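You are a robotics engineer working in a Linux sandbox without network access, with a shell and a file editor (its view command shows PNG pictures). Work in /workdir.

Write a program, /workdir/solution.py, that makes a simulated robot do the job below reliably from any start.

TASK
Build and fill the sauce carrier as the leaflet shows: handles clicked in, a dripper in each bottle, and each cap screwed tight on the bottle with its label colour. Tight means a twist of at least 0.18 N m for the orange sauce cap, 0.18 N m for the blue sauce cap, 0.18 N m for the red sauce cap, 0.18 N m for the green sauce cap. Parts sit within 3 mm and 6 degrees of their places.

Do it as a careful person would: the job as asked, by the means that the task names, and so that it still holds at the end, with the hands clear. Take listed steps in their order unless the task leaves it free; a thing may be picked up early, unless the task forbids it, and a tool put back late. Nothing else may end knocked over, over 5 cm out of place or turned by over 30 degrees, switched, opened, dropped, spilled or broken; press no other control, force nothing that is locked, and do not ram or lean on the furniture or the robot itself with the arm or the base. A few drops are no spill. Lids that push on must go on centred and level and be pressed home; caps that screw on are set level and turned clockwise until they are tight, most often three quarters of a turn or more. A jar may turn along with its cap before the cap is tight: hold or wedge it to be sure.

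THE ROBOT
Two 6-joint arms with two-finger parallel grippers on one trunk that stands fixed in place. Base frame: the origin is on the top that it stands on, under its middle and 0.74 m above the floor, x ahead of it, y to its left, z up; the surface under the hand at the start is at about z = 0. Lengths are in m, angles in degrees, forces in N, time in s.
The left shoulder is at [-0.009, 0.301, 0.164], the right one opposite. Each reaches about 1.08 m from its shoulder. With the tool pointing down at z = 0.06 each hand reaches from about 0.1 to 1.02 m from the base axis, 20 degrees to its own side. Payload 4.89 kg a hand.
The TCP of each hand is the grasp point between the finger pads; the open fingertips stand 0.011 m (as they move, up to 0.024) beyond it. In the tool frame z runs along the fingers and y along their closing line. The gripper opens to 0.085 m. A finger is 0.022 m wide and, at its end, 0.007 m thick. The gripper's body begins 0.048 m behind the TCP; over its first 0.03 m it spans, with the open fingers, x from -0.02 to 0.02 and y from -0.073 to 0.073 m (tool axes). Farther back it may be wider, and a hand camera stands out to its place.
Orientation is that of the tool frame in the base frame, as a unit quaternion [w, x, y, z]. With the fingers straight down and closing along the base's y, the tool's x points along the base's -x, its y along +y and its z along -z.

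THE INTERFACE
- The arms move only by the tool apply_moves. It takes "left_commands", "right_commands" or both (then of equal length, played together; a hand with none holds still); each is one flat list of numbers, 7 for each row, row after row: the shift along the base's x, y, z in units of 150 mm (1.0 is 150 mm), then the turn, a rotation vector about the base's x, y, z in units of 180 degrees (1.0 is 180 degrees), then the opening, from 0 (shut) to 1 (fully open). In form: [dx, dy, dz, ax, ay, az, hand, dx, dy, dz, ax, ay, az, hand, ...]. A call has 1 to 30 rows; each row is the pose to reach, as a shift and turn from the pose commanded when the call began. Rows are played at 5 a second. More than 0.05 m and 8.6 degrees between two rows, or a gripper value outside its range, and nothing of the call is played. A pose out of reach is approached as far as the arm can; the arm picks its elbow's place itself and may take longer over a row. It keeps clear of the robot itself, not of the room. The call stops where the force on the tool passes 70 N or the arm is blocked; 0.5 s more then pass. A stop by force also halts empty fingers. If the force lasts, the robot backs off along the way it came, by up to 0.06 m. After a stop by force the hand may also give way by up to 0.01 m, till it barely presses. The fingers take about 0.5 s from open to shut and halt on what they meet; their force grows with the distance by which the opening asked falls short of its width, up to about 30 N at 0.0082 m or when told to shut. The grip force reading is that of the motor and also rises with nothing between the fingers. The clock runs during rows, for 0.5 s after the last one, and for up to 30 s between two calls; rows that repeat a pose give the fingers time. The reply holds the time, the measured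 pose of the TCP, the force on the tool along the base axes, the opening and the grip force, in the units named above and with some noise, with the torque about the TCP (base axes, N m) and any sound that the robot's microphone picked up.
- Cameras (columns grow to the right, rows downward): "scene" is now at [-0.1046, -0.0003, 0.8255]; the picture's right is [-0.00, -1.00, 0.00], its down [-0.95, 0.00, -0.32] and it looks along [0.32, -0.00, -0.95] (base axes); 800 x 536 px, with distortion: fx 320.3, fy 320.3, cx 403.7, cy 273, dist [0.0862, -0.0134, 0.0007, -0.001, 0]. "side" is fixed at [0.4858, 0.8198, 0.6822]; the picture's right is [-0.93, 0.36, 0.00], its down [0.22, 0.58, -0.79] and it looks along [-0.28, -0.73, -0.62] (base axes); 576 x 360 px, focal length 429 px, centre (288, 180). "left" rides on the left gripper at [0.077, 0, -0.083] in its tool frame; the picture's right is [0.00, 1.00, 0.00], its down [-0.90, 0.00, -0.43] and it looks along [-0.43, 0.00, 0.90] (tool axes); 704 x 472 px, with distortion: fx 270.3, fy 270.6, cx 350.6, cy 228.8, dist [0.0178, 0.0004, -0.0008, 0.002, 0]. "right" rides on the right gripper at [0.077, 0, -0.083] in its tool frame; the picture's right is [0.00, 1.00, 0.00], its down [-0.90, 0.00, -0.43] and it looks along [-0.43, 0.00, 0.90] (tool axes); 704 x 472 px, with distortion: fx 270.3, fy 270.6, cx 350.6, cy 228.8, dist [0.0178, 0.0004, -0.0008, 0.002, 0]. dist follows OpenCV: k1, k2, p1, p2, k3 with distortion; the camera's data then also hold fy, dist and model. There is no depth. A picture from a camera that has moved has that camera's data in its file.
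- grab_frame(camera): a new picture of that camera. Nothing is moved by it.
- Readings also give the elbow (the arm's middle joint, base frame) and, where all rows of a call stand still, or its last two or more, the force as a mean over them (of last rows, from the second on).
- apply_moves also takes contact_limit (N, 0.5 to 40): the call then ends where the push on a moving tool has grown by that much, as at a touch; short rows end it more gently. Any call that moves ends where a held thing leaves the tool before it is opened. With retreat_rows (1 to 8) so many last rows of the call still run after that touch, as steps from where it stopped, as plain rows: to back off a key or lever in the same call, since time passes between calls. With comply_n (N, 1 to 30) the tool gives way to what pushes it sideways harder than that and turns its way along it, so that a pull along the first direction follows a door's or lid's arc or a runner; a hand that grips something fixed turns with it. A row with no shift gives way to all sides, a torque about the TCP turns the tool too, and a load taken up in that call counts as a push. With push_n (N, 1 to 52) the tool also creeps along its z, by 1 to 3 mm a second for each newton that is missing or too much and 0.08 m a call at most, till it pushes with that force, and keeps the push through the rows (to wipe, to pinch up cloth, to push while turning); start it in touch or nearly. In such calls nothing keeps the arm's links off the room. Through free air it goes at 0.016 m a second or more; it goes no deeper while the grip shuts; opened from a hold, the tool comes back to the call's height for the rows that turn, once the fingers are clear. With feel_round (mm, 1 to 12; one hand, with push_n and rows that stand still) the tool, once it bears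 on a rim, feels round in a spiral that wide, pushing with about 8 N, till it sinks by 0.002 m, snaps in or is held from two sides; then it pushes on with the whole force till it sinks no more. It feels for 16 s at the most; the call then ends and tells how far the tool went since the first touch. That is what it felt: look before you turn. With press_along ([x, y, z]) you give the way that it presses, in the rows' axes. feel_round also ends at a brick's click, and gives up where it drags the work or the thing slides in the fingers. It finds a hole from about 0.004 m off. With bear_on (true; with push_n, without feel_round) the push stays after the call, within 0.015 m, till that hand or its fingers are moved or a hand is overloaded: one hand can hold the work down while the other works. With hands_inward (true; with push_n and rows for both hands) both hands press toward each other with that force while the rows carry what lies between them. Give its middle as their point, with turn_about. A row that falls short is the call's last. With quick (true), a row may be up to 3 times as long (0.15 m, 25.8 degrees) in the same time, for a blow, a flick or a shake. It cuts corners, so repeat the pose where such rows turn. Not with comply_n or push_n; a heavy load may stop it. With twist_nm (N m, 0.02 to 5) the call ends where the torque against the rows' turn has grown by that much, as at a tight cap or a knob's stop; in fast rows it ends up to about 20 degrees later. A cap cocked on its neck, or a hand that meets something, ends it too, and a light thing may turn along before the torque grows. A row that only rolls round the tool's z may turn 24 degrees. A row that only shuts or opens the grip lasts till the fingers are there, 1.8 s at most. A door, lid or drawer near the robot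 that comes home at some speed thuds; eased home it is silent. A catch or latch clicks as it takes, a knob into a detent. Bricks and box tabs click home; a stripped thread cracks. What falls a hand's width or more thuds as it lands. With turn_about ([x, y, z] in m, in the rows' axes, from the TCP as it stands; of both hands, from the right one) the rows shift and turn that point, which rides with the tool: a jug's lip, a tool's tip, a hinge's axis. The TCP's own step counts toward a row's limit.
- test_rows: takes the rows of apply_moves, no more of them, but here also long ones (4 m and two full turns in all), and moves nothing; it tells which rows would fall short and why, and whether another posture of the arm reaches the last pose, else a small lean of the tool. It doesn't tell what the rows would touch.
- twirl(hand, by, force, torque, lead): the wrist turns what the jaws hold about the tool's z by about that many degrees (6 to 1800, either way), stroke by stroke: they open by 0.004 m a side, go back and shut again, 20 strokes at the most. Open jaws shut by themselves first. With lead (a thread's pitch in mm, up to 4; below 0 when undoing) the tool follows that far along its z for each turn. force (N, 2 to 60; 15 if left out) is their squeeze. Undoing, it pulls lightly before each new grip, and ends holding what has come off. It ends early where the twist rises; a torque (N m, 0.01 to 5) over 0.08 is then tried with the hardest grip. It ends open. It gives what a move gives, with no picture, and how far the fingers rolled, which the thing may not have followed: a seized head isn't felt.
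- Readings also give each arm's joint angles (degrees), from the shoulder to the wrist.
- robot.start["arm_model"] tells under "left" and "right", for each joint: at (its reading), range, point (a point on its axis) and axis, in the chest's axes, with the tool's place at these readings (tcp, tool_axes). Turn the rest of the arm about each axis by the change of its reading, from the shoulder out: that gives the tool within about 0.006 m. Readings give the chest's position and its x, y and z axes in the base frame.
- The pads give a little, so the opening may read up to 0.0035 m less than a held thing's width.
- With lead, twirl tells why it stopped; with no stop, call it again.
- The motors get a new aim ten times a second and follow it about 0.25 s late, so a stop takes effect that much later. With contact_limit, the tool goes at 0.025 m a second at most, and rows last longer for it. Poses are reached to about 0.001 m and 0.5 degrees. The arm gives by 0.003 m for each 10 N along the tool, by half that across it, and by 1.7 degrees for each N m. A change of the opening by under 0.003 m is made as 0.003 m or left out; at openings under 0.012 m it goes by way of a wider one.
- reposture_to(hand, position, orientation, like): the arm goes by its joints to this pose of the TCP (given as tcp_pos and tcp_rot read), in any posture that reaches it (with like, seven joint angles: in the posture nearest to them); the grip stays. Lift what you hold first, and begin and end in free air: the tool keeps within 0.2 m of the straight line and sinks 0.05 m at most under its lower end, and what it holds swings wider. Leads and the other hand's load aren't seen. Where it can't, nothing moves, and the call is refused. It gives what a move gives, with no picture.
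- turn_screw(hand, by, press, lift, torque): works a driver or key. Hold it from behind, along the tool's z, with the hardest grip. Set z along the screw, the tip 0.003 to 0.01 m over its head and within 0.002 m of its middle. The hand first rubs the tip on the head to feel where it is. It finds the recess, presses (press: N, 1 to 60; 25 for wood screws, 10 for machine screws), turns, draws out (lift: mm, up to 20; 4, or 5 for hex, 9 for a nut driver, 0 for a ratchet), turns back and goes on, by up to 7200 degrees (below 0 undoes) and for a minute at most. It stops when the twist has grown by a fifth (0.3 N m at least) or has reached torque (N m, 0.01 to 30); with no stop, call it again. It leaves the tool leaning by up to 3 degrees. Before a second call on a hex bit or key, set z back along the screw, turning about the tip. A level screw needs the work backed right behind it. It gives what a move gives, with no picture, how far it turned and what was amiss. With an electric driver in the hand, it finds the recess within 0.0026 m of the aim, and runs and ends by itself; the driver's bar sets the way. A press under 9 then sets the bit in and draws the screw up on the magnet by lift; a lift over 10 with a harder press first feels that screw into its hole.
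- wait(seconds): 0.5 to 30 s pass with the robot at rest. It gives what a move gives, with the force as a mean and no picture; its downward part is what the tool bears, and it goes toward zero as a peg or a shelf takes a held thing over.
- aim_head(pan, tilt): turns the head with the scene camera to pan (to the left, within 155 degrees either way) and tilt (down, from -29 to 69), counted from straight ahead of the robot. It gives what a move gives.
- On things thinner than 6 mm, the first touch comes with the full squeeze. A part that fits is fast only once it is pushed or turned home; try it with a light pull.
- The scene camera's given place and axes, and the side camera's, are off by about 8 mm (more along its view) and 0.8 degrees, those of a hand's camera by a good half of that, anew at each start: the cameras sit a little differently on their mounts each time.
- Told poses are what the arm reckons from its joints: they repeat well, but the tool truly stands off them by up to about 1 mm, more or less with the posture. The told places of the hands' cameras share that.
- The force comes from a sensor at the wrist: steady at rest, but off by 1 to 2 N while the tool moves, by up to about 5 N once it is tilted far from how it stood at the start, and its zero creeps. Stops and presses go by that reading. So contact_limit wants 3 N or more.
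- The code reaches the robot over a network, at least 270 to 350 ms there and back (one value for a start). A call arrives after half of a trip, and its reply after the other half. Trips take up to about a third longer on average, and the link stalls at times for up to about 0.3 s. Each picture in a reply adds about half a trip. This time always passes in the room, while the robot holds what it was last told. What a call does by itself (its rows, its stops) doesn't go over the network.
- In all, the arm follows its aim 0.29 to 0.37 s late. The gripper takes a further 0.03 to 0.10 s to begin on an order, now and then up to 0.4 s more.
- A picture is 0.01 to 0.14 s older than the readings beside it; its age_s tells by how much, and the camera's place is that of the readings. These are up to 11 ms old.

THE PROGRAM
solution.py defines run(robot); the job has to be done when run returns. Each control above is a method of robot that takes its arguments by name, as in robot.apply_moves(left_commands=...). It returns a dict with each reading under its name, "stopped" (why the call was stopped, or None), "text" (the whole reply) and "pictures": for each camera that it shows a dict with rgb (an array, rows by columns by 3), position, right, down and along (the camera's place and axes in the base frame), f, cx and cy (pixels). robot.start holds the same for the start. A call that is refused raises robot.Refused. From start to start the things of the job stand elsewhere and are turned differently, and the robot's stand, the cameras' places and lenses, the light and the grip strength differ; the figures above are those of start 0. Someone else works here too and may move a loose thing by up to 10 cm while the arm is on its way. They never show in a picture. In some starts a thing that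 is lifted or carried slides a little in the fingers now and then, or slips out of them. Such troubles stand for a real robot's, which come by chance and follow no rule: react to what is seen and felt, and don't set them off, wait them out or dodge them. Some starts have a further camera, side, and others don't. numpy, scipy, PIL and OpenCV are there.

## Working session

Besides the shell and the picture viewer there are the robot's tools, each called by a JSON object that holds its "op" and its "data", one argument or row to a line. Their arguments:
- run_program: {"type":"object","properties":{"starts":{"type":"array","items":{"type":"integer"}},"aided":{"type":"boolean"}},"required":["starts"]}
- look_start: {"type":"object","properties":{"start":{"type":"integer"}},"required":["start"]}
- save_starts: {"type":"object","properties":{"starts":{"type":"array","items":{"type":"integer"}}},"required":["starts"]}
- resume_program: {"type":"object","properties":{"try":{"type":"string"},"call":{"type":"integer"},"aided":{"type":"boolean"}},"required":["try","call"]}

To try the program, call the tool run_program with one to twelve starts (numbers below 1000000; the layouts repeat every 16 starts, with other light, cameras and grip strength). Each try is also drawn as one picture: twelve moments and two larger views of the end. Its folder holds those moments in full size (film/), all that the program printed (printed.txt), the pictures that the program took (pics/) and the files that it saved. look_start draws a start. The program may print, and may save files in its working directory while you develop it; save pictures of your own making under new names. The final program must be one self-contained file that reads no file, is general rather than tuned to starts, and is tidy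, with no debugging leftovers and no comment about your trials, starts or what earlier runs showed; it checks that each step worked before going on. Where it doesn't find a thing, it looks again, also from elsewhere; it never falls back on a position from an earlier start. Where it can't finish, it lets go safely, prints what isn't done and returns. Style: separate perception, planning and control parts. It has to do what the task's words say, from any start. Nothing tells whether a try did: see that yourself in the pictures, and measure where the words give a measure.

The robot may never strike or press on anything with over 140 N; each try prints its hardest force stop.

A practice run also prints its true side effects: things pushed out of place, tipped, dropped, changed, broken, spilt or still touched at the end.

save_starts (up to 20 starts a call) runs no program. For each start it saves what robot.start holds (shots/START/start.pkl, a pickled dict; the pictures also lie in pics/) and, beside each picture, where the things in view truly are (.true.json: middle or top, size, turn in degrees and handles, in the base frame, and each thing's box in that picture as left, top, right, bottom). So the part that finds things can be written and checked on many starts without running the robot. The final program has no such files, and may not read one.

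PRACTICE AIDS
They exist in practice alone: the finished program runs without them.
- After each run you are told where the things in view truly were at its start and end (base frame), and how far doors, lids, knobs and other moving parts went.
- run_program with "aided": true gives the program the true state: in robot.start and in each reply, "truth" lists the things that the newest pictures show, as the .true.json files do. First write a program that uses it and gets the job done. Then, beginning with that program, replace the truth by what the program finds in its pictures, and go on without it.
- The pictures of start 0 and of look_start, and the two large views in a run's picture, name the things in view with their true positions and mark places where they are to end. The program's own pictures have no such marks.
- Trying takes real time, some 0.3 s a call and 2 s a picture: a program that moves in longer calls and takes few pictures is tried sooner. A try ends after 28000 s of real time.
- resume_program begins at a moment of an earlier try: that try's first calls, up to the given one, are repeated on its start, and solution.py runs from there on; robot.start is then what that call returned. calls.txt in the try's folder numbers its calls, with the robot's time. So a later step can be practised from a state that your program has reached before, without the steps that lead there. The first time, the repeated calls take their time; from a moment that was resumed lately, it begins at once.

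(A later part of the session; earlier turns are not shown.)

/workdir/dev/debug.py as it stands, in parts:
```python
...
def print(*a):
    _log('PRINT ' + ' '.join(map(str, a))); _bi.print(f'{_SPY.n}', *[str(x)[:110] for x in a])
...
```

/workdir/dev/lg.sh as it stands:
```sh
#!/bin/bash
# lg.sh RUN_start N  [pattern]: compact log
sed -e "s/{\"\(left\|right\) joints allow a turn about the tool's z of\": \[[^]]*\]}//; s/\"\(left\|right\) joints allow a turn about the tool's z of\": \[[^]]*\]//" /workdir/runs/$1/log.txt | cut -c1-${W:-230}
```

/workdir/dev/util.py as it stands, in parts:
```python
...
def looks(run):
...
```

```bash
cd /workdir && cat src/i_job.py
```

```text
# ======================================================================================
# Control: looking at things and handling them
# ======================================================================================

SOCKET_DEPTH = 0.018
INSECURE_SLIDE = 0.01
SEARCH_ROUNDS = [np.r_[[0 * Z], circle(count) * radius * MM] for count, radius in ((4, 0.8), (6, 1.4), (8, 2.2))]


class Bench:
    """Both hands at work: they get about, look, pick things up and set them down."""

    def __init__(self, robot):
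        readings = dict(robot.start)
        self.hands = {side: Hand(robot, readings, side) for side in SIDES}
        self.scene = Scene()
        self.planner = Planner(self.scene, {side: hand.linkage for side, hand in self.hands.items()},
                               lambda side: self.hands[side].posture)
        self.origin = None

    def go(self, hand, posture):
        """Brings an arm to a posture by a free way, with the other arm out of that way."""
        other = self.hands[OTHER[hand.side]]
        for arm, goal in (other, self.planner.parking(other.side)), (hand, posture):
            if length((goal - arm.posture) * TRAVEL_WEIGHTS) > (0.03 if arm is other else 0.002):
                room = self.planner.room(arm.side, other_parked=False)
                route = room.route(arm.posture, goal, max(arm.width, arm.opening), arm.load_points)
                if route is None:
                    raise Hindrance(arm.side, goal, "has no free way")
                arm.follow(route)

    def view_from(self, hand):
        """A new picture by a hand's camera."""
        screens = [(shape_of(CAMERA_POLE), np.eye(4))]
        for arm in self.hands.values():
            capsules = arm.linkage.capsules(arm.posture[None])[0]
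            screens += [(shape_of(capsules[:Linkage.ELBOW] if arm is hand else capsules), np.eye(4)),
                        (hand_shape(arm.width), arm.pose)]
        return View(hand.picture(), hand.pose @ hand.mount, tuple(screens))

    def look_at(self, hand, *things):
        """Measures the things and the hand's load from where the hand is."""
        view, places = self.view_from(hand), [thing.corners for thing in things]
        if hand.load:
            hand.load_pose = pose_in_hand(view, hand.load.kind, hand.pose, hand.load_as_grasped)
            hand.load.pose = hand.pose @ hand.load_pose
        self.scene.update(view)
        for thing, place in zip(things, places):
            if not self.scene.measure(view, thing) or length(thing.corners - place).max() > 0.018:
                raise Hindrance(hand.side, hand.posture, f"does not see the {thing.kind.name} where it was")
        return view

    def get_ready(self):
        """Draws the arms up and in, finds where their cameras sit and looks round their shoulders."""
        for hand in self.hands.values():
            heading, reach = hand.posture[:2]
            pictures = [hand.picture()]
            for posture in ((heading, reach, CRUISE, 0, 0, 0),
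                            (heading, 0.36, CRUISE, 0, 0, 0),
                            (heading, 0.36, CRUISE, 0, 0, hand.linkage.outward * 100 * DEG)):
                hand.follow([np.array(posture)])
                pictures.append(hand.picture())
            hand.mount = measure_mount(pictures)
            hand.gains = measure_gains(pictures, hand.mount)
            self.look_at(hand)

    def find(self, *kinds):
        """Looks from one place after another till no thing of these kinds is lacking."""
        looks = []
        while self.scene.lacking(*kinds):
            lacking = self.scene.lacking(*kinds)
            if len(looks) == 20:
                raise Setback("it can't find: " + ", ".join(kind.name for kind in lacking))
            target = self.planner.next_target(lacking, looks)
            hand = self.go_to_see(target, max(kind.viewing_distance for kind in lacking),
                                  [view.eye for view, _ in looks])
            looks.append((self.view_from(hand), target))
            self.scene.update(looks[-1][0], widen=0.02 * max(len(looks) - 6, 0))

    def go_to_see(self, target, nearest, earlier_eyes):
        for side, posture in self.planner.viewpoints(target, nearest, earlier_eyes)[:6]:
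            try:
                self.go(self.hands[side], posture)
                return self.hands[side]
            except Setback as setback:
                print(f"Trying another viewpoint: {setback}.")
        raise Setback("no viewpoint can be reached")

    def stand_before(self, hand, thing, grip, opening):
        """Brings the hand to a little short of a grip on a thing, from where it can take a close look."""
        hand.opening = min(opening, FULLY_OPEN)
        self.go(hand, hand.posture_for(backed_off(thing.pose @ grip, STAND_OFF)))
        if abs(hand.width - hand.opening) > 3 * MM:
            hand.set_opening(opening)

    def grasp(self, thing, transfer):
        """Shuts the transfer's hand on a thing. Gives the thing's pose in the tool frame."""
        hand, pinch = self.hands[transfer.side], transfer.pinch
        self.stand_before(hand, thing, transfer.grip, max(pinch.width * MM, 0.012) + FINGER_PLAY)
        self.look_at(hand, thing)
        hand.close_in(backed_off(thing.pose @ transfer.grip, 2 * MM * pinch.on_shoulder))
        if pinch.on_shoulder:
            hand.set_opening((pinch.width + 3.5) * MM)
            hand.touch_down(6 * MM)
            hand.glide(raised(hand.pose, -1.2 * MM))
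            hand.set_opening(pinch.width * MM)
        planned = inverse(transfer.grip)
        miss = difference(inverse(hand.pose) @ thing.pose, planned)
        if not hand.pinch(pinch.width * MM):
            self.scene.disbelieve(thing)
            raise Setback(f"the fingers did not close on the {thing.kind.name}")
        return nudged(planned, miss * [1, 0, not pinch.on_shoulder, 0, 1, 0])

    def pick_up(self, part, transfer):
        """Grasps and lifts a part. If it slides far between the pads, it goes straight back down."""
        hand, pose_in_tool = self.hands[transfer.side], self.grasp(part, transfer)
        self.origin, grasp = (part.pose, part.carrier), hand.pose
        hand.hold(part, pose_in_tool)
        hand.glide(raised(grasp, LIFT))
        self.look_at(hand)
        if (hand.pose @ pose_in_tool - part.pose)[2, 3] > INSECURE_SLIDE:
            hand.touch_down(LIFT + 3 * MM)
            if hand.height - grasp[2, 3] > INSECURE_SLIDE / 2:
                self.release(hand, *self.origin)
                raise Setback(f"the {part.kind.name} slid in the fingers")
            hand.hold(part, pose_in_tool)
            hand.glide(raised(grasp, LIFT))
        return hand

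    def hover_over(self, hand, goal, height):
        self.go(hand, hand.posture_for(raised(goal @ inverse(hand.load_pose), height)))

    @staticmethod
    def lower_load(hand, goal, height):
        """Lowers the load from a height above its goal. Tells at what height it bears, or None."""
        aim = goal @ inverse(hand.load_pose)
        if not hand.glide(raised(aim, height), CAREFUL, contact_limit=5):
            hand.settle_at(raised(aim, height))
            if not (hand.load.kind is SLAT and hand.wiggle_in() or hand.touch_down(height + 0.016)):
                return None
        return hand.height - aim[2, 3]

    def slide_in(self, hand, goal, depth, slack, offsets):
        """Slides the load down a seat till it bears within `slack` of its goal.

        Where it bears on an edge, it is lifted and tried at the next offset. If none will do,
        it ends above the seat again and gives False.
        """
        height = depth
        hand.glide(raised(goal @ inverse(hand.load_pose), depth + 0.014), CAREFUL)
        for offset in offsets:
            height = self.lower_load(hand, shift(offset) @ goal, height + 3 * MM)
            if height is None:
                break
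            if height < slack:
                return True
            hand.glide(raised(hand.pose, 3 * MM))
        hand.glide(raised(hand.pose, goal[2, 3] + depth + HOVER - hand.load.pose[2, 3]))
        return False

    @staticmethod
    def release(hand, pose, carrier, state=LOOSE):
        part = hand.load
        hand.let_go()
        part.pose, part.state, part.carrier = pose, state, carrier
        hand.back_off()

    def set_down(self, hand, spot, carrier=None):
        """Stands the load on a free spot, or in a socket of the carrier."""
        self.hover_over(hand, spot, LIFT)
        self.look_at(hand)
        if not self.slide_in(hand, spot, SOCKET_DEPTH, 0.012, SEARCH_ROUNDS[1]):
            raise Setback(f"the {hand.load.kind.name} can't be set down")
        self.release(hand, spot, carrier)

    def recover(self):
        """Leaves both hands empty and clear of the things. A load goes back where it came from."""
        for hand in self.hands.values():
            if hand.load:
                self.set_down(hand, *self.origin)
            if hand.among_things:
                hand.withdraw()
                self.look_at(hand)

    def stand_clear(self):
        """Lowers any load till it bears and lets go, and parks both arms."""
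        for hand in sorted(self.hands.values(), key=lambda hand: not (hand.load or hand.among_things)):
            try:
                if hand.load:
                    hand.touch_down(hand.height)
                hand.withdraw()
                self.go(hand, self.planner.parking(hand.side))
            except Setback as setback:
                print(f"The {hand.side} hand stays where it is: {setback}.")


# ======================================================================================
# Control: the job
# ======================================================================================

TIGHT_TWIST = 0.18
TIGHT_CAP_HEIGHT = 0.14
THREAD_ANGLE = 660 * DEG
HARD_PRESS = 51
SEATED = 2.5 * MM
ATTEMPTS = 8


class Job:
    """Builds the carrier step by step, as the leaflet shows."""

    def __init__(self, robot):
        self.bench = Bench(robot)
        self.hands, self.scene, self.planner = self.bench.hands, self.bench.scene, self.bench.planner
        self.fastenings = {CAP: (self.screw_on, self.centre), HANDLE: (self.click_in,)}
        self.parts_in = {}
        self.finished = set()
        self.approved_base = None

    @property
    def base(self):
        return self.scene.all_of(BASE)[0]

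    def support_of(self, seat):
        """The thing that takes the seat's part."""
        if seat.kind in (DRIPPER, CAP):
            return next(part for other, part in self.parts_in.items()
                        if other.kind is BOTTLE and other.sauce == seat.sauce)
        return self.base

    def goal_of(self, seat):
        goal, support = seat.pose_on(self.base.pose), self.support_of(seat)
        if support.kind is BOTTLE:
            goal[:2, 3] = support.pose[:2, 3]
        return goal

    # ---- bringing things ----

    def bring_base_within_reach(self):
        """Slides the base a little if the arms can't do all their work on it where it stands."""
        if self.approved_base and length(self.base.corners - self.approved_base.corners).max() < 0.015:
            return
        slide = None if self.planner.can_finish_on(self.base.pose) else self.planner.base_shift(self.base)
        if slide:
            hand = self.hands[slide.side]
            self.bench.grasp(self.base, slide)
            hand.glide(slide.goal @ slide.grip, CAREFUL, contact_limit=15)
            self.scene.move(self.base, slide.goal)
            hand.withdraw()
            self.bench.look_at(hand, self.base)
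        self.approved_base = copy.copy(self.base)

    def insert(self, hand, seat, spin):
        part, support, depth = hand.load, self.support_of(seat), seat.depth * MM
        self.bench.hover_over(hand, self.goal_of(seat) @ spin, depth + HOVER)
        for either in self.hands.values():
            either.heard_click = False
        for offsets in SEARCH_ROUNDS:
            self.bench.look_at(hand, support)
            goal = self.goal_of(seat) @ spin
            if self.bench.slide_in(hand, goal, depth, seat.slack * MM, offsets):
                felt_home = part.pose[2, 3] < goal[2, 3] + SEATED
                self.bench.release(hand, goal, support, FITTED)
                self.parts_in[seat] = part
                if seat.kind not in self.fastenings and felt_home and self.scene.measure(self.bench.view_from(hand), part):
                    self.finished.add(seat)
                return
        raise Setback(f"the {seat} does not go down into its place")

    def bring(self, seats):
        """Takes a part one move nearer to one of these seats."""
        self.bench.find(BASE, seats[0].kind)
        self.bring_base_within_reach()
        for seat, part in itertools.product(self.planner.in_order(seats, self.base), self.scene.besides()):
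            goal = self.goal_of(seat)
            transfer = seat.takes(part) and self.planner.transfer(part, goal, seat.depth * MM + HOVER)
            if transfer:
                break
        else:
            for part in filter(seats[0].takes, self.scene.things):
                self.scene.disbelieve(part)
            raise Setback(f"no hand can bring the {seats[0]}")
        hand = self.bench.pick_up(part, transfer)
        if transfer.goal is goal:
            self.insert(hand, seat, transfer.spin)
        else:
            self.bench.set_down(hand, transfer.goal @ transfer.spin)

    # ---- fastening ----

    def stand_over(self, cap, turned=0):
        """Brings a hand over a cap, turned by about this angle from where its stroke begins.

        Gives the hand, its grip on the cap and the spins open to it.
        """
        plan = self.planner.turning(cap.top)
        if plan is None:
            raise Setback("no hand can turn the cap")
        hand, spins = self.hands[plan[0]], plan[1][:, 5]
        grip = inverse(cap.pose) @ hand.linkage.poses(plan[1])[np.argmin(np.abs(spins[0] - turned - spins))]
        self.bench.stand_before(hand, cap, grip, CAP_WIDTH + FINGER_PLAY)
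        self.scene.refer_to(self.bench.look_at(hand, cap), self.base)
        return hand, cap.pose @ grip, spins

    @staticmethod
    def pinch_cap(hand):
        if not hand.pinch(CAP_WIDTH):
            raise Setback("the fingers did not close on the cap")

    def screw_on(self, seat):
        """Runs a cap down its thread between the fingers, and tightens it."""
        cap = self.parts_in[seat]
        hand, grip, spins = self.stand_over(cap)
        if cap.pose[2, 3] > TIGHT_CAP_HEIGHT + MM:
            hand.close_in(grip)
            strokes = int(np.ceil(THREAD_ANGLE / np.ptp(spins) - 0.01))
            for _ in range(strokes):
                self.pinch_cap(hand)
                hand.spin_to(spins[0] - THREAD_ANGLE / strokes, cap.top, push_n=8)
                point = np.r_[cap.top[:2], hand.height]
                hand.let_go()
                hand.spin_to(spins[0], point, 20 * DEG, quick=True)
        self.tighten(hand, cap, spins)

    @staticmethod
    def tighten(hand, cap, spins):
        """Turns a cap under pressing fingertips till they slip on it.

        The pressure wedges the bottle against the base, so that it can't turn along.
        """
        touch_height = TIGHT_CAP_HEIGHT + CAP.shape.bounds.high[2] + fingertip(0)
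        hand.glide(shift(np.r_[cap.top[:2], touch_height + 0.012] - hand.pose[:3, 3]) @ hand.pose)
        hand.set_opening(0)
        idle = hand.twist
        if not hand.touch_down(0.017) or abs(hand.height - touch_height) > 2.5 * MM:
            raise Setback("the cap did not run down its thread")
        cap.pose[2, 3] = TIGHT_CAP_HEIGHT
        hand.press(HARD_PRESS)
        twists, given_way = [0], np.zeros(2)
        for spin in spins[3:27:3]:
            given_way += hand.pose[:2, 3] - cap.top[:2]
            hand.spin_to(spin, cap.top, 4 * DEG, push_n=HARD_PRESS, bear_on=True)
            twists.append(hand.twist - idle)
            if sorted(twists)[-2] > 1.35 * TIGHT_TWIST:
                break
        hand.ease_off(given_way)
        hand.back_off()
        if sorted(twists)[-2] < 1.2 * TIGHT_TWIST:
            raise Setback(f"the cap took a twist of only {sorted(twists)[-2]:.2f} N m")

    def centre(self, seat):
        """Lifts a bottle by its cap back to the middle of its cell, if tightening has moved it.

        It is measured from two sides, so that the camera's errors cancel.
        """
        cap, bottle = self.parts_in[seat], self.support_of(seat)
        for tolerance in np.array([1.4, 1.5, 1.7, 1.9]) * MM:
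            error = np.zeros(3)
            for turned in np.pi, 0:
                hand, grip, _ = self.stand_over(cap, turned)
                error[:2] += (seat.pose_on(self.base.pose)[:2, 3] - cap.top[:2]) / 2
            bottle.pose[:2, 3] = cap.top[:2]
            if length(error) < tolerance:
                return
            hand.close_in(grip)
            self.pinch_cap(hand)
            lifted = raised(hand.pose, 5 * MM)
            hand.glide(lifted)
            hand.settle_at(shift(error) @ lifted, beyond=grip[2, 3] - bottle.pose[2, 3])
            hand.touch_down(0.011)
            hand.withdraw()
        raise Setback("the bottle does not stay in the middle of its cell")

    def stand_to_press(self, part):
        """Brings shut fingers over a part. Gives the hand, and its pose on the part's top in the part's frame."""
        plan = self.planner.pressing(part)
        if plan is None:
            raise Setback(f"no hand can press the {part.kind.name}")
        hand, grip = self.hands[plan[0]], inverse(part.pose) @ plan[1]
        self.bench.stand_before(hand, part, grip, 0)
        return hand, grip

    def feel_height(self, seat):
        """Makes sure, by a touch on its top, of a part that was not both felt and seen to go home."""
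        part = self.parts_in[seat]
        hand, grip = self.stand_to_press(part)
        touched = hand.glide(raised(part.pose @ grip, 0.02), CAREFUL, contact_limit=5) or hand.touch_down(0.026)
        excess = hand.height - (part.pose @ grip)[2, 3]
        hand.back_off()
        if not touched or excess > SEATED:
            part.pose, part.doubted = raised(part.pose, max(excess, 0)), not touched
            self.start_over(seat)

    def click_in(self, seat):
        handle = self.parts_in[seat]
        hand, grip = self.stand_to_press(handle)
        self.bench.look_at(hand, handle)
        hand.close_in(raised(handle.pose @ grip, 0.01))
        if not hand.touch_down(0.016):
            raise Setback("the fingers met no handle")
        hand.press(HARD_PRESS)
        hand.ease_off()
        hand.back_off()
        if not any(hand.heard_click for hand in self.hands.values()):
            raise Setback("the handle did not click")

    def start_over(self, seat):
        """Counts a seat as empty again, so that its part is taken up and fitted anew."""
        print(f"The {seat} does not sit in its place.")
        part = self.parts_in.pop(seat)
        part.state, part.carrier = LOOSE, None if part.doubted else part.carrier

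    # ---- the whole ----

    def persist(self, action, *arguments):
        """Does something, starting over after setbacks. True if it worked in the end."""
        for postures in self.planner.hindered.values():
            postures.clear()
        for attempt in range(ATTEMPTS + 1):
            try:
                if attempt:
                    self.bench.recover()
                if attempt < ATTEMPTS:
                    action(*arguments)
                    return True
            except Setback as setback:
                print(f"Setback: {setback}.")
                if isinstance(setback, Hindrance):
                    self.planner.hindered[setback.side].append(setback.posture)
        return False

    def do_step(self, seats):
        """Fills the seats of one of the leaflet's steps. True if the next step can follow."""
        for _ in range(4 * len(seats)):
            empty = [seat for seat in seats if seat not in self.parts_in]
            if not empty:
                return True
            if not self.persist(self.bring, empty):
                break
            for seat in (self.parts_in.keys() & empty) - self.finished:
                results = [self.persist(fasten, seat) for fasten in self.fastenings.get(seat.kind, [self.feel_height])]
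                if all(results) and seat in self.parts_in:
                    self.finished.add(seat)
        return False

    def run(self):
        if self.persist(self.bench.get_ready) and self.persist(self.bench.find, *FIXTURES, BOTTLE, CAP, HANDLE):
            for step in LEAFLET_STEPS:
                if not self.do_step(step):
                    break
        self.bench.stand_clear()
        undone = [str(seat) for seat in SEATS if seat not in self.finished]
        print(f"Not done: {', '.join(undone)}." if undone else "The carrier is built and filled.")


def run(robot):
    Job(robot).run()
```

```bash
cd /workdir && cat dev/lc.sh dev/util.py dev/build.sh dev/sub.py dev/resume.sh; ls runs | tail -15; dev/lc.sh 028_start68 320 420 | grep -v "route\|go_to\|stand_before" | cut -c1-200 | head -150
```

```text
#!/bin/bash
# lc.sh RUN_startS FROM TO : very compact log
W=400 /workdir/dev/lg.sh $1 | grep -v "  route ->\|update cpu[0-9.]* $\| n1  p" | awk -v a=$2 -v b=$3 '($1>=a && $1<=b)' | sed -e "s/{'stopped': 'stopped in row \([0-9]*\).*/STOP\1/; s/{'contact_limit': [0-9]*}/cl/; s/ cpu[0-9.]*//; s/  */ /g" | cut -d' ' -f1,3- | cut -c1-${C:-170}
import pickle, numpy as np, sys, time, glob
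sys.path.insert(0,'/workdir/dev')
from lib import *
from rect import rect, sheet
np.set_printoptions(precision=2,suppress=True,linewidth=200)
U=np.r_[[MM]*3,[DEG]*3]
def dataset(s,tags=('survey',),run='014'):
    truth,log=pickle.load(open(f'/workdir/runs/{run}_start{s}/views.pkl','rb'))
    M={side:measure_mount([Picture(l[2]) for l in [l for l in log if l[1]==side][1:3]]) for side in ('left','right')}
    V=[View(Picture(l[2]),l[3][l[1]][0]@M[l[1]],[(hand_shape(.085),l[3][l[1]][0])]) for l in log if l[0] in tags]
    return truth,V
def rv(v,o,u,w,ur,vr,s,grid=10,gamma=1): return rect({'rgb':v.picture.rgb},o,u,w,ur,vr,s,grid,gamma,v.project)
def dimfit(obs, groups, spread=1.2):
    """obs: (view, shape, pose); groups: name -> f(points mm)-> displacement per mm"""
    A=[];ms=[]
    for v,sh,P in obs:
        m=EdgeMatch(v,sh,P,1.6)
        J=np.stack([np.sum((v.project(apply(P,m.points+f(m.points*1000)*1e-4))-m.pixels)*m.normals,1)*10 for f in groups.values()],1)
        A.append(J); ms.append(m)
    x=np.zeros(len(groups))
    for it in range(12):
        N=np.eye(len(x))*.5; g=-x*.5
        for J,m in zip(A,ms):
            m.spread=spread*(1.6 if it<5 else 1); gap,sup=m.pull(J@x); w=m.weights*sup/(sup+.3)
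            N+=J.T@(J*w[:,None]); g+=J.T@(gap*w)
        x+=np.linalg.solve(N,g)
    sd=np.sqrt(np.diag(np.linalg.inv(N)))
    print('  '.join(f'{k}:{a:+.2f}({s:.2f})' for k,a,s in zip(groups,x,sd)))
def coord(ax,val,cond=lambda p:True):
    def f(p):
        d=np.zeros_like(p); v=np.abs(p[:,ax]) if ax<2 else p[:,ax]
        d[:,ax]=(np.abs(v-val)<1e-3)*cond(p)*(np.sign(p[:,ax]) if ax<2 else 1); return d
    return f
def overlay(v,items,sc=2,crop=None,gamma=.7):
    im=cv2.resize((255*(v.picture.rgb.clip(0,255)/255)**gamma).astype(np.uint8),None,fx=sc,fy=sc,interpolation=cv2.INTER_CUBIC)
    for sh,P in items:
        m=EdgeMatch(v,sh,P,1); gap,sup=m.pull()
        for (x,y),s in zip((m.pixels+.5)*sc-.5,sup):
            c=(0,255,0) if s>.25 else (255,0,255)
            if sc>=2: cv2.circle(im,(int(round(x*16)),int(round(y*16))),12,c,-1,cv2.LINE_AA,4)
            else: im[int(round(y)),int(round(x))]=c
    if crop: im=im[int(crop[1]*sc):int(crop[3]*sc),int(crop[0]*sc):int(crop[2]*sc)]
    return im
import json
from PIL import Image
MOUNTS=pickle.load(open('/workdir/dev/mounts.pkl','rb'))
def pic3(run,name,width=None):
    f=glob.glob(f'/workdir/runs/{run}_start3/pics/{name}_*.json')[0]; c=json.load(open(f)); c['rgb']=np.array(Image.open(f[:-4]+'png').convert('RGB'))
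    side='left' if 'left' in f else 'right'
    T=shift(-np.array({'left':[1.23,-.43,-.25],'right':[.36,-.19,-.08]}[side])*MM)@told_camera_pose(c)@inverse(NOMINAL_MOUNT)
    v=View(Picture(c),T@MOUNTS[3,side],[(hand_shape(width),T)] if width is not None else []); v.tool=T; return v
def true_things(truth,caps=True):
    out=[]
    for t in truth:
        n=t['name']; k=[K for w,K in(('base',BASE),('slat',SLAT),('divider',DIVIDER),('handle',HANDLE),('bottle',BOTTLE),('dripper',DRIPPER),(' cap',CAP)) if w in n]
        if not k: continue
        k=k[0]; c=[c for w,c in(('comeback','orange'),('ranch','blue'),('pepper','red'),('green','green'),('orange','orange'),('blue','blue'),('red ','red')) if w in n]
        P=standing(t['centre'],t['yaw']*DEG)@shift(-k.shape.middle)
        th=Thing(k,P,sauce=c[0] if c else ''); th.tilt=t.get('tilt',0); out.append(th)
    b=[t for t in out if t.kind is BOTTLE and t.sauce=='green']
    if caps and b:
        for dx,c in((-.07,'green'),(0,'orange'),(.07,'red')):
            th=Thing(CAP,shift([dx,.075,0])@b[0].pose,sauce=c); th.tilt=0; out.append(th)
    return out

def told_camera_pose(picture):
    pose = shift(picture["position"])
    pose[:3, :3] = Rotation.from_matrix(np.c_[picture["right"], picture["down"], picture["along"]]).as_matrix()
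    return pose

def looks(run):
    out=[]; f=open(f'/workdir/runs/{run}/looks.pkl','rb')
    while True:
        try: out.append(pickle.load(f))
        except EOFError: break
    files=sorted(glob.glob(f'/workdir/runs/{run}/pics/*.json'))
    metas=[(x,json.load(open(x))) for x in files]
    for l in out:
        c=[x for x,m in metas if l['side'] in x.split('/')[-1] and np.allclose(m['position'],l['frame']['position'],atol=1e-6) and np.allclose(m['along'],l['frame']['along'],atol=1e-6)]
        l['file']=c[0][:-4]+'png' if c else None
    return out
KN={k.name:k for k in KINDS+(LEAFLET,)}
def things_of(l):
    T=[Thing(**{**{('tints' if k=='tint' else k):((v,) if k=='tint' else v) for k,v in t.items()},'kind':KN[t['kind']]}) for t in l['things']]
    for t in T: t.carrier=None if t.carrier is None else T[t.carrier]
    return T
def view_of(l):
    fr=dict(l['frame']); fr['rgb']=np.array(Image.open(l['file']).convert('RGB')); h=l['hands'][l['side']]
    screens=[(shape_of(CAMERA_POLE),np.eye(4))]
    for side,a in l['hands'].items():
        L=Linkage(a['shoulder']); c=L.capsules(L.postures(a['pose'][None]))[0]
        screens+=[(shape_of(c[:3] if side==l['side'] else c),np.eye(4)),(hand_shape(a['width']),a['pose'])]
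    return View(Picture(fr,h.get('gains',(1,1,1))),h['pose']@h['mount'],tuple(screens))
def save(name,*ims,cols=None):
    h=max(i.shape[0] for i in ims); w=max(i.shape[1] for i in ims); cols=cols or len(ims); rows=(len(ims)+cols-1)//cols
    W=np.zeros((h*rows,w*cols,3),np.uint8)
    for k,i in enumerate(ims): W[k//cols*h:k//cols*h+i.shape[0],k%cols*w:k%cols*w+i.shape[1]]=i
    Image.fromarray(W).save(f'/workdir/pics/{name}.png')
_LC={}
def look(run,n):
    if run not in _LC: _LC[run]=looks(run)
    return next(l for l in _LC[run] if l['n']==n)
def planner_of(l):
    sc=Scene(); sc.things=things_of(l); L={a:Linkage(h['shoulder']) for a,h in l['hands'].items()}
    post={a:L[a].postures(h['pose'][None])[0] for a,h in l['hands'].items()}
    P=Planner(sc,L,lambda a:post[a]); P.post=post; return sc,P
#!/bin/bash
# build.sh        -> dev/lib.py only;  build.sh debug [extra.py] -> solution.py with logging;  build.sh final -> clean solution.py
cd /workdir; cat src/[a-z]_*.py > dev/lib.py
if [ "$1" = debug ]; then cat dev/lib.py dev/debug.py $2 > solution.py; fi
if [ "$1" = final ]; then cp dev/lib.py solution.py; fi
python -c "import ast;ast.parse(open('/workdir/dev/lib.py').read())"
def sub(path, old, new, count=1):
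    path=path if '/' in path else __import__('glob').glob(f'/workdir/src/{path}_*.py')[0]
    s=open(path).read(); assert old in s, (path, old[:70]); open(path,'w').write(s.replace(old,new,count))
def between(path, a, b, new):
    """replace from marker a up to (not including) marker b; b=None -> end"""
    path=path if '/' in path else __import__('glob').glob(f'/workdir/src/{path}_*.py')[0]
    s=open(path).read(); i=s.index(a); j=len(s) if b is None else s.index(b,i+1); open(path,'w').write(s[:i]+new+s[j:])
#!/bin/bash
# resume.sh RUN_startS N [extra.py]: build solution.py that restores the state stored at look N
cd /workdir; python - "$1" "$2" <<'P'
import pickle,sys
f=open(f'/workdir/runs/{sys.argv[1]}/looks.pkl','rb')
while True:
    l=pickle.load(f)
    if l['n']==int(sys.argv[2]): break
l.pop('truth'); l.pop('frame')
open('/tmp/_res.py','w').write(f"_RESUME = _pk.loads({pickle.dumps(l)!r})\n")
P
cat $3 /dev/null >> /tmp/_res.py; dev/build.sh debug /tmp/_res.py
026_start59
026_start60
027_start53
028_start64
028_start65
028_start66
028_start68
028_start69
028_start70
028_start71
028_start72
028_start73
028_start74
028_start76
028_start79
320 mv l n2 p[ 180.4 -210.1 39.6] w16.5 F[1. 1.6 2. ] T[-0.14 0.14 0.02] 
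321 mv l n2 p[ 180. -210.4 40. ] w12.3 F[2.3 1.3 2.9] T[-0.11 0.11 0. ] 
322 mv l n2 p[ 180. -210.4 40. ] w12.1 F[1. 2.3 5. ] T[-0.12 0.21 0. ] 
323 mv l n5 p[ 179.5 -210.3 98.6] w12.1 F[ 0.6 1.1 -0.5] T[-0.16 0.09 -0.02] 
324 inhand dripper [ 0. 0. 0. 0. -0. -0.] sup0.56 true-est[-0.3 0.1 -0.4] yaw-89.0 tilt0
324 insert left red dripper(28.5, 0, 145) [0. 0. 0.]
325 mv l n7 p[247. -57.9 236.4] w12.1 F[1.3 0.4 0.2] T[-0.07 0.19 -0.01] 
326 mv l n2 p[247. -58.3 212.8] w12.1 F[1.2 0.9 0.1] T[-0.12 0.15 0. ] 
327 inhand dripper [-0. 0. -0. -0. 0. -0.] sup0.51 true-est[0.2 0.1 0.4] yaw-76.0 tilt0
327 closeup True <red bottle [247.4 -58.7 12. ] y178.8 up1.00 fitted> moved[ 0.82 -0.93 0. ] sup0.82 true-est[-0.4 -0.3 0. ] yaw-96.0 tilt0
328 mv l n3 p[246.8 -58.3 204.2] w12.1 F[ 1.2 1. -0.1] T[-0.13 0.17 0.01] 
328 lower_load left [247.4 -58.7 145. ] 0.0120
329 mv l n4 cl p[248.1 -59.2 192.8] w12.1 F[ 1.1 1. -0.1] T[-0.12 0.14 0.01] 
334 mv l n16 cl p[247.3 -59.3 181.2] w12.1 F[1.3 1.3 0.5] T[-0.15 0.18 0.01] STOP10
334 lower_load -> 0.0000
335 mv l n2 p[247.4 -59.3 181.1] w26.0 F[1.2 1.3 0.1] T[-0.19 0.19 0.01] 
336 mv l n5 p[247.9 -59.1 251.5] w26.0 F[ 1.4 1.1 -0.3] T[-0.13 0.21 -0.01] 
337 closeup True < dripper [247.1 -59.4 145. ] y13.8 up1.00 fitted> moved[-0.26 -0.73 0. ] sup0.68 true-est[-0.1 0.4 0. ] yaw-76.0 tilt0
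337 find base dripper
338 mv l n7 p[ 289.9 -279.8 159.6] w26.0 F[ 1.1 0.8 -0.7] T[-0.1 0.16 0.02] 
340 mv l n9 p[ 289.7 -399.9 160.3] w26.0 F[1.2 1.2 0.1] T[-0.15 0.17 -0.03] 
342 mv l n10 p[ 410.2 -360.2 159.5] w26.0 F[ 0.6 0.5 -0.2] T[-0.08 0.08 0.02] 
344 mv l n10 p[ 130.4 -200.1 160.7] w26.0 F[ 1.5 0.7 -0.5] T[-0.05 0.21 0.02] 
346 mv l n10 p[249.8 -80.2 239.6] w26.0 F[ 1.3 0.7 -0.5] T[-0.08 0.19 -0.01] 
348 mv l n11 p[ 90. -229. 254.5] w26.0 F[1.1 0.8 0.6] T[-0.06 0.13 -0.03] 
350 mv l n14 p[450.5 -80.1 310.2] w26.0 F[ 1. 0.5 -0.8] T[-0.08 0.14 -0.01] 
352 mv l n18 p[ 90.5 -289.2 133.6] w26.0 F[0.2 0.5 0.6] T[-0.05 -0.03 0.07] 
354 mv l n22 p[452.4 252.7 345.3] w26.0 F[ 1.2 0.7 -0.5] T[-0.09 0.17 0. ] 
355 mv l n16 p[302.1 744.6 343.8] w26.0 F[ 1. 0.6 -0.3] T[-0.06 0.13 0.02] 
356 mv l n16 p[-185. 716.6 341.4] w26.0 F[ 1.4 0.6 -0.4] T[-0.07 0.22 0. ] 
357 mv r n19 p[ 90. -562.1 133.2] w36.7 F[-2.2 -0.2 1.1] T[-0.15 -0.29 -0.17] 
359 mv r n17 p[ 490.3 -559.5 160.1] w36.7 F[-0.2 -0.2 0.1] T[-0.01 -0.04 0.04] 
361 mv r n9 p[ 268.6 -654.4 231.3] w36.7 F[ 1. -0.3 0.7] T[0.01 0.1 0.02] 
362 mv r n13 p[ -54.6 -551.5 198.5] w36.7 F[-1.9 -0.8 0.4] T[ 0. -0.24 -0.05] 
364 mv r n23 p[-184.9 -716.5 341.5] w36.7 F[ 0.2 -0.2 0.1] T[0. 0.02 0.02] 
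365 mv l n14 p[241.3 739.4 279.6] w26.0 F[ 1. 1.3 -0.7] T[-0.18 0.14 0.02] 
366 mv l n14 p[407.4 366.9 217.7] w26.0 F[ 1.2 1.4 -0.2] T[-0.16 0.2 0.02] 
367 mv l n16 p[ 87. 21.7 153.3] w26.0 F[1.1 0.8 0.4] T[-0.11 0.13 0.03] 
369 mv l n2 p[ 86.5 21.8 178.8] w26.0 F[ 1. 0.7 -0.3] T[-0.11 0.12 0.01] 
370 mv l n11 p[ 161.4 -358.6 132.6] w26.0 F[ 0.1 1.2 -0.1] T[-0.18 0. 0.13] 
372 mv l n10 p[ 490.3 -279.9 160.7] w26.0 F[ 1.2 0.4 -0.3] T[-0.04 0.15 -0.01] 
374 mv l n8 p[ 409.4 -437.7 133.5] w26.0 F[0.5 0.1 1.3] T[0.1 0.07 0. ] 
376 mv l n17 p[387.4 124.2 203.9] w26.0 F[ 1.3 0.4 -0.2] T[-0.04 0.17 -0.01] 
377 mv l n7 p[290.5 279.5 159.5] w26.0 F[ 1.3 0.2 -0.1] T[-0.01 0.19 0.01] 
379 mv l n5 p[219.5 175.9 236.6] w26.0 F[ 1.1 0.6 -0.1] T[-0.08 0.16 -0.02] 
380 mv l n14 p[ -32.3 -141.9 152.6] w26.0 F[ 0.8 0.8 -0.5] T[-0.09 0.11 0.06] 
382 mv l n16 p[ -30.7 -111.4 133.7] w26.0 F[ 1.3 1.2 -1.3] T[0.01 0.12 0.02] 
384 mv l n14 p[ -9.4 -325.8 229.5] w26.0 F[1.1 0.4 0. ] T[-0.01 0.15 -0.03] 
386 mv l n9 p[ 113.3 -155.4 224.5] w26.0 F[1.3 0.2 0.5] T[0. 0.19 0.01] 
387 mv l n12 p[105.4 247.5 198.6] w26.0 F[ 1.8 1.1 -1. ] T[0. 0.17 0.05] 
388 PRINT Setback: it can't find: dripper.
388 recover 
388 find base dripper
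389 mv l n12 p[ 242.9 -127.5 224.6] w26.0 F[ 1.3 1. -0.2] T[-0.14 0.19 0. ] 
390 mv l n6 p[ 289.9 -280. 159.9] w26.0 F[ 1.5 1.4 -0.4] T[-0.21 0.23 -0.01] 
392 mv l n5 p[ 370.3 -199.9 160.5] w26.0 F[1.2 0.2 0.2] T[-0.01 0.16 -0.01] 
393 update +< dripper [ 390.2 -184.6 4. ] y0.0 up1.00 loose>s0.38 true-est[-0.2 5.6 -1. ] yaw65.0 tilt111
393 pick_up < dripper [ 390.2 -184.6 4. ] y0.0 up1.00 loose> T(left w12.5 lean0 c0.63)
394 mv l n3 p[ 390.7 -184.6 109.5] w26.0 F[ 1.4 0.8 -0.1] T[-0.07 0.18 0.01] 
395 closeup True < dripper [ 394.3 -184.1 4. ] y0.0 up1.00 loose> moved[ 2.33 -1.34 0. ] sup0.33 true-est[-4.3 5.1 -1. ] yaw65.0 tilt111
396 mv l n3 p[ 394.1 -184.2 82.3] w26.0 F[ 1. 0.6 -0.2] T[-0.07 0.13 0.01] 
397 mv l n10 cl p[ 394.2 -184.1 42.1] w26.0 F[1.4 0.4 0.2] T[-0.04 0.2 0.01] 
398 mv l n2 p[ 393.9 -184.3 43.3] w16.5 F[-0.4 1.5 3. ] T[-0.04 0.24 0.01] 
399 mv l n5 cl p[ 392.9 -184.4 42.3] w16.5 F[-0.2 0.6 1.4] T[-0.04 0.18 0. ] STOP4
400 mv l n2 p[ 393.2 -184.4 42. ] w16.5 F[-1.1 0.5 3.3] T[ 0.01 0.22 -0.01] 
401 mv l n2 p[ 394.4 -184.5 43.9] w12.3 F[1.9 1. 6.7] T[0. 0.24 0. ] 
402 mv l n2 p[ 394.9 -184.6 46.9] w0.0 F[ 0.8 1.4 12.3] T[-0.01 0.16 0.01] 
403 mv l n2 p[ 395. -184.6 47.1] w26.8 F[ 1.3 0.6 -0.5] T[-0.04 0.17 0.03] 
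403 PRINT Setback: the fingers did not close on the dripper.
403 recover 
404 mv l n5 p[ 393.9 -183.9 111.3] w26.8 F[ 1. 0.6 -0.7] T[-0.09 0.15 0.01] 
405 update ~< dripper [ 399.7 -182. 4. ] y0.0 up1.00 loose> true-est[-1.7 2. -1. ] yaw34.0 tilt111
405 find base dripper
405 pick_up < dripper [ 399.7 -182. 4. ] y0.0 up1.00 loose> T(left w12.5 lean0 c0.63)
406 mv l n2 p[ 399.7 -182.1 109.9] w26.8 F[ 1. 0.6 -0.3] T[-0.08 0.14 0.02] 
407 closeup True < dripper [ 399.6 -185. 4. ] y0.0 up1.00 loose> moved[-0.05 -0.08 0. ] sup0.36 true-est[-1.6 5. -1. ] yaw34.0 tilt111
408 mv l n3 p[ 399.6 -184.9 82.1] w26.8 F[1.3 0.4 0. ] T[-0.04 0.18 0.03] 
409 mv l n9 cl p[ 399.5 -185. 42.6] w26.8 F[1.1 0.4 0. ] T[-0.06 0.17 0.02] 
410 mv l n2 p[ 399.3 -185.2 43. ] w16.1 F[-0.2 0.9 1.8] T[-0.06 0.18 -0.01] 
411 mv l n5 cl p[ 398.6 -185.4 41.9] w16.1 F[0.8 0.8 1.1] T[-0.09 0.2 0. ] STOP5
412 mv l n2 p[ 399.6 -185.1 42.2] w16.1 F[-0.3 1. 2.5] T[-0.05 0.21 0.01] 
413 mv l n2 p[ 399.6 -185.1 41. ] w18.7 F[ 1.2 0.5 -0.4] T[-0.05 0.16 0. ] STOP2
414 mv l n2 p[ 399.7 -185.1 41. ] w18.7 F[ 0.8 0.3 -0.5] T[-0.02 0.11 0. ] 
415 mv l n2 p[ 399.7 -185.1 41. ] w33.2 F[ 1.1 0.5 -0.4] T[-0.06 0.15 0.01] 
415 PRINT Setback: the fingers did not close on the dripper.
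415 recover 
416 mv l n5 p[ 399.5 -185.1 110.8] w33.2 F[ 1.5 0.2 -0.4] T[-0.01 0.19 -0.01] 
417 find base dripper
418 mv l n4 p[ 330.1 -239.8 159.9] w33.2 F[ 1.3 0.9 -0.4] T[-0.09 0.2 -0.01] 
420 mv l n6 p[ 370.5 -160.3 160.8] w33.2 F[ 1.3 0.4 -0.3] T[-0.03 0.19 0.01] 
```

```bash
cd /workdir && dev/lc.sh 028_start68 420 700 | grep -v "route\|go_to\|stand_before" | cut -c1-130 | awk '/ mv /{ if ($0 ~ /STOP/) print; next} {print}' | head -70; cat > dev/tmp.py <<'E'
from util import *
for l in looks('028_start68'):
    if l['n']>=300:
        tr={t['name']:t for t in l['truth']}
        print(l['n'],l['side'],[ (t['name'][:14],np.round(np.array(t['centre'])*1000).astype(int).tolist()) for t in l['truth'] if 'base' in t['name'] or ('dripper' in t['name'] and t['centre'][2]<.15)])
E
cd dev && python tmp.py | awk '{k=$0; sub(/^[0-9]+ [a-z]+ /,"",k); if (k!=p) print; p=k}' | cut -c1-200 | head -60
```

```text
472 PRINT Setback: it can't find: dripper.
472 recover 
472 find base dripper
474 update ~< dripper [ 401.1 -189.3 4. ] y0.0 up1.00 loose> true-est[-3.1 6.3 -1. ] yaw28.0 tilt113
474 pick_up < dripper [ 401.1 -189.3 4. ] y0.0 up1.00 loose> T(right w12.5 lean0 c0.66)
476 update ~< dripper [ 401.1 -189.3 4. ] y0.0 up1.00 loose?> true-est[-3.1 6.3 -1. ] yaw28.0 tilt113
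476 closeup False < dripper [ 401.1 -189.3 4. ] y0.0 up1.00 loose?> moved[0. 0. 0.] sup0.08 true-est[-3.1 6.3 -1. ] yaw28.0 tilt11
476 PRINT Setback: the right arm does not see the dripper where it was.
476 recover 
476 find base dripper
529 PRINT Setback: it can't find: dripper.
529 recover 
529 find base dripper
587 PRINT Setback: it can't find: dripper.
587 recover 
587 find base dripper
642 PRINT Setback: it can't find: dripper.
642 recover 
642 stand_clear 
646 PRINT Not done: green dripper, orange cap, blue cap, red cap, green cap, handle, handle.
300 left [('sauce carrier ', [274, -65, 36]), ('white dripper', [390, -179, 14]), ('white dripper', [250, -210, 74]), ('white dripper', [180, -210, 15])]
303 left [('sauce carrier ', [274, -65, 36]), ('white dripper', [390, -179, 14]), ('white dripper', [180, -210, 15])]
324 left [('sauce carrier ', [274, -65, 36]), ('white dripper', [390, -179, 14]), ('white dripper', [179, -210, 73])]
327 left [('sauce carrier ', [274, -65, 36]), ('white dripper', [390, -179, 14])]
405 left [('sauce carrier ', [274, -65, 36]), ('white dripper', [398, -180, 14])]
428 left [('sauce carrier ', [263, -75, 36]), ('white dripper', [398, -183, 14]), ('white dripper', [317, -118, 69])]
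```

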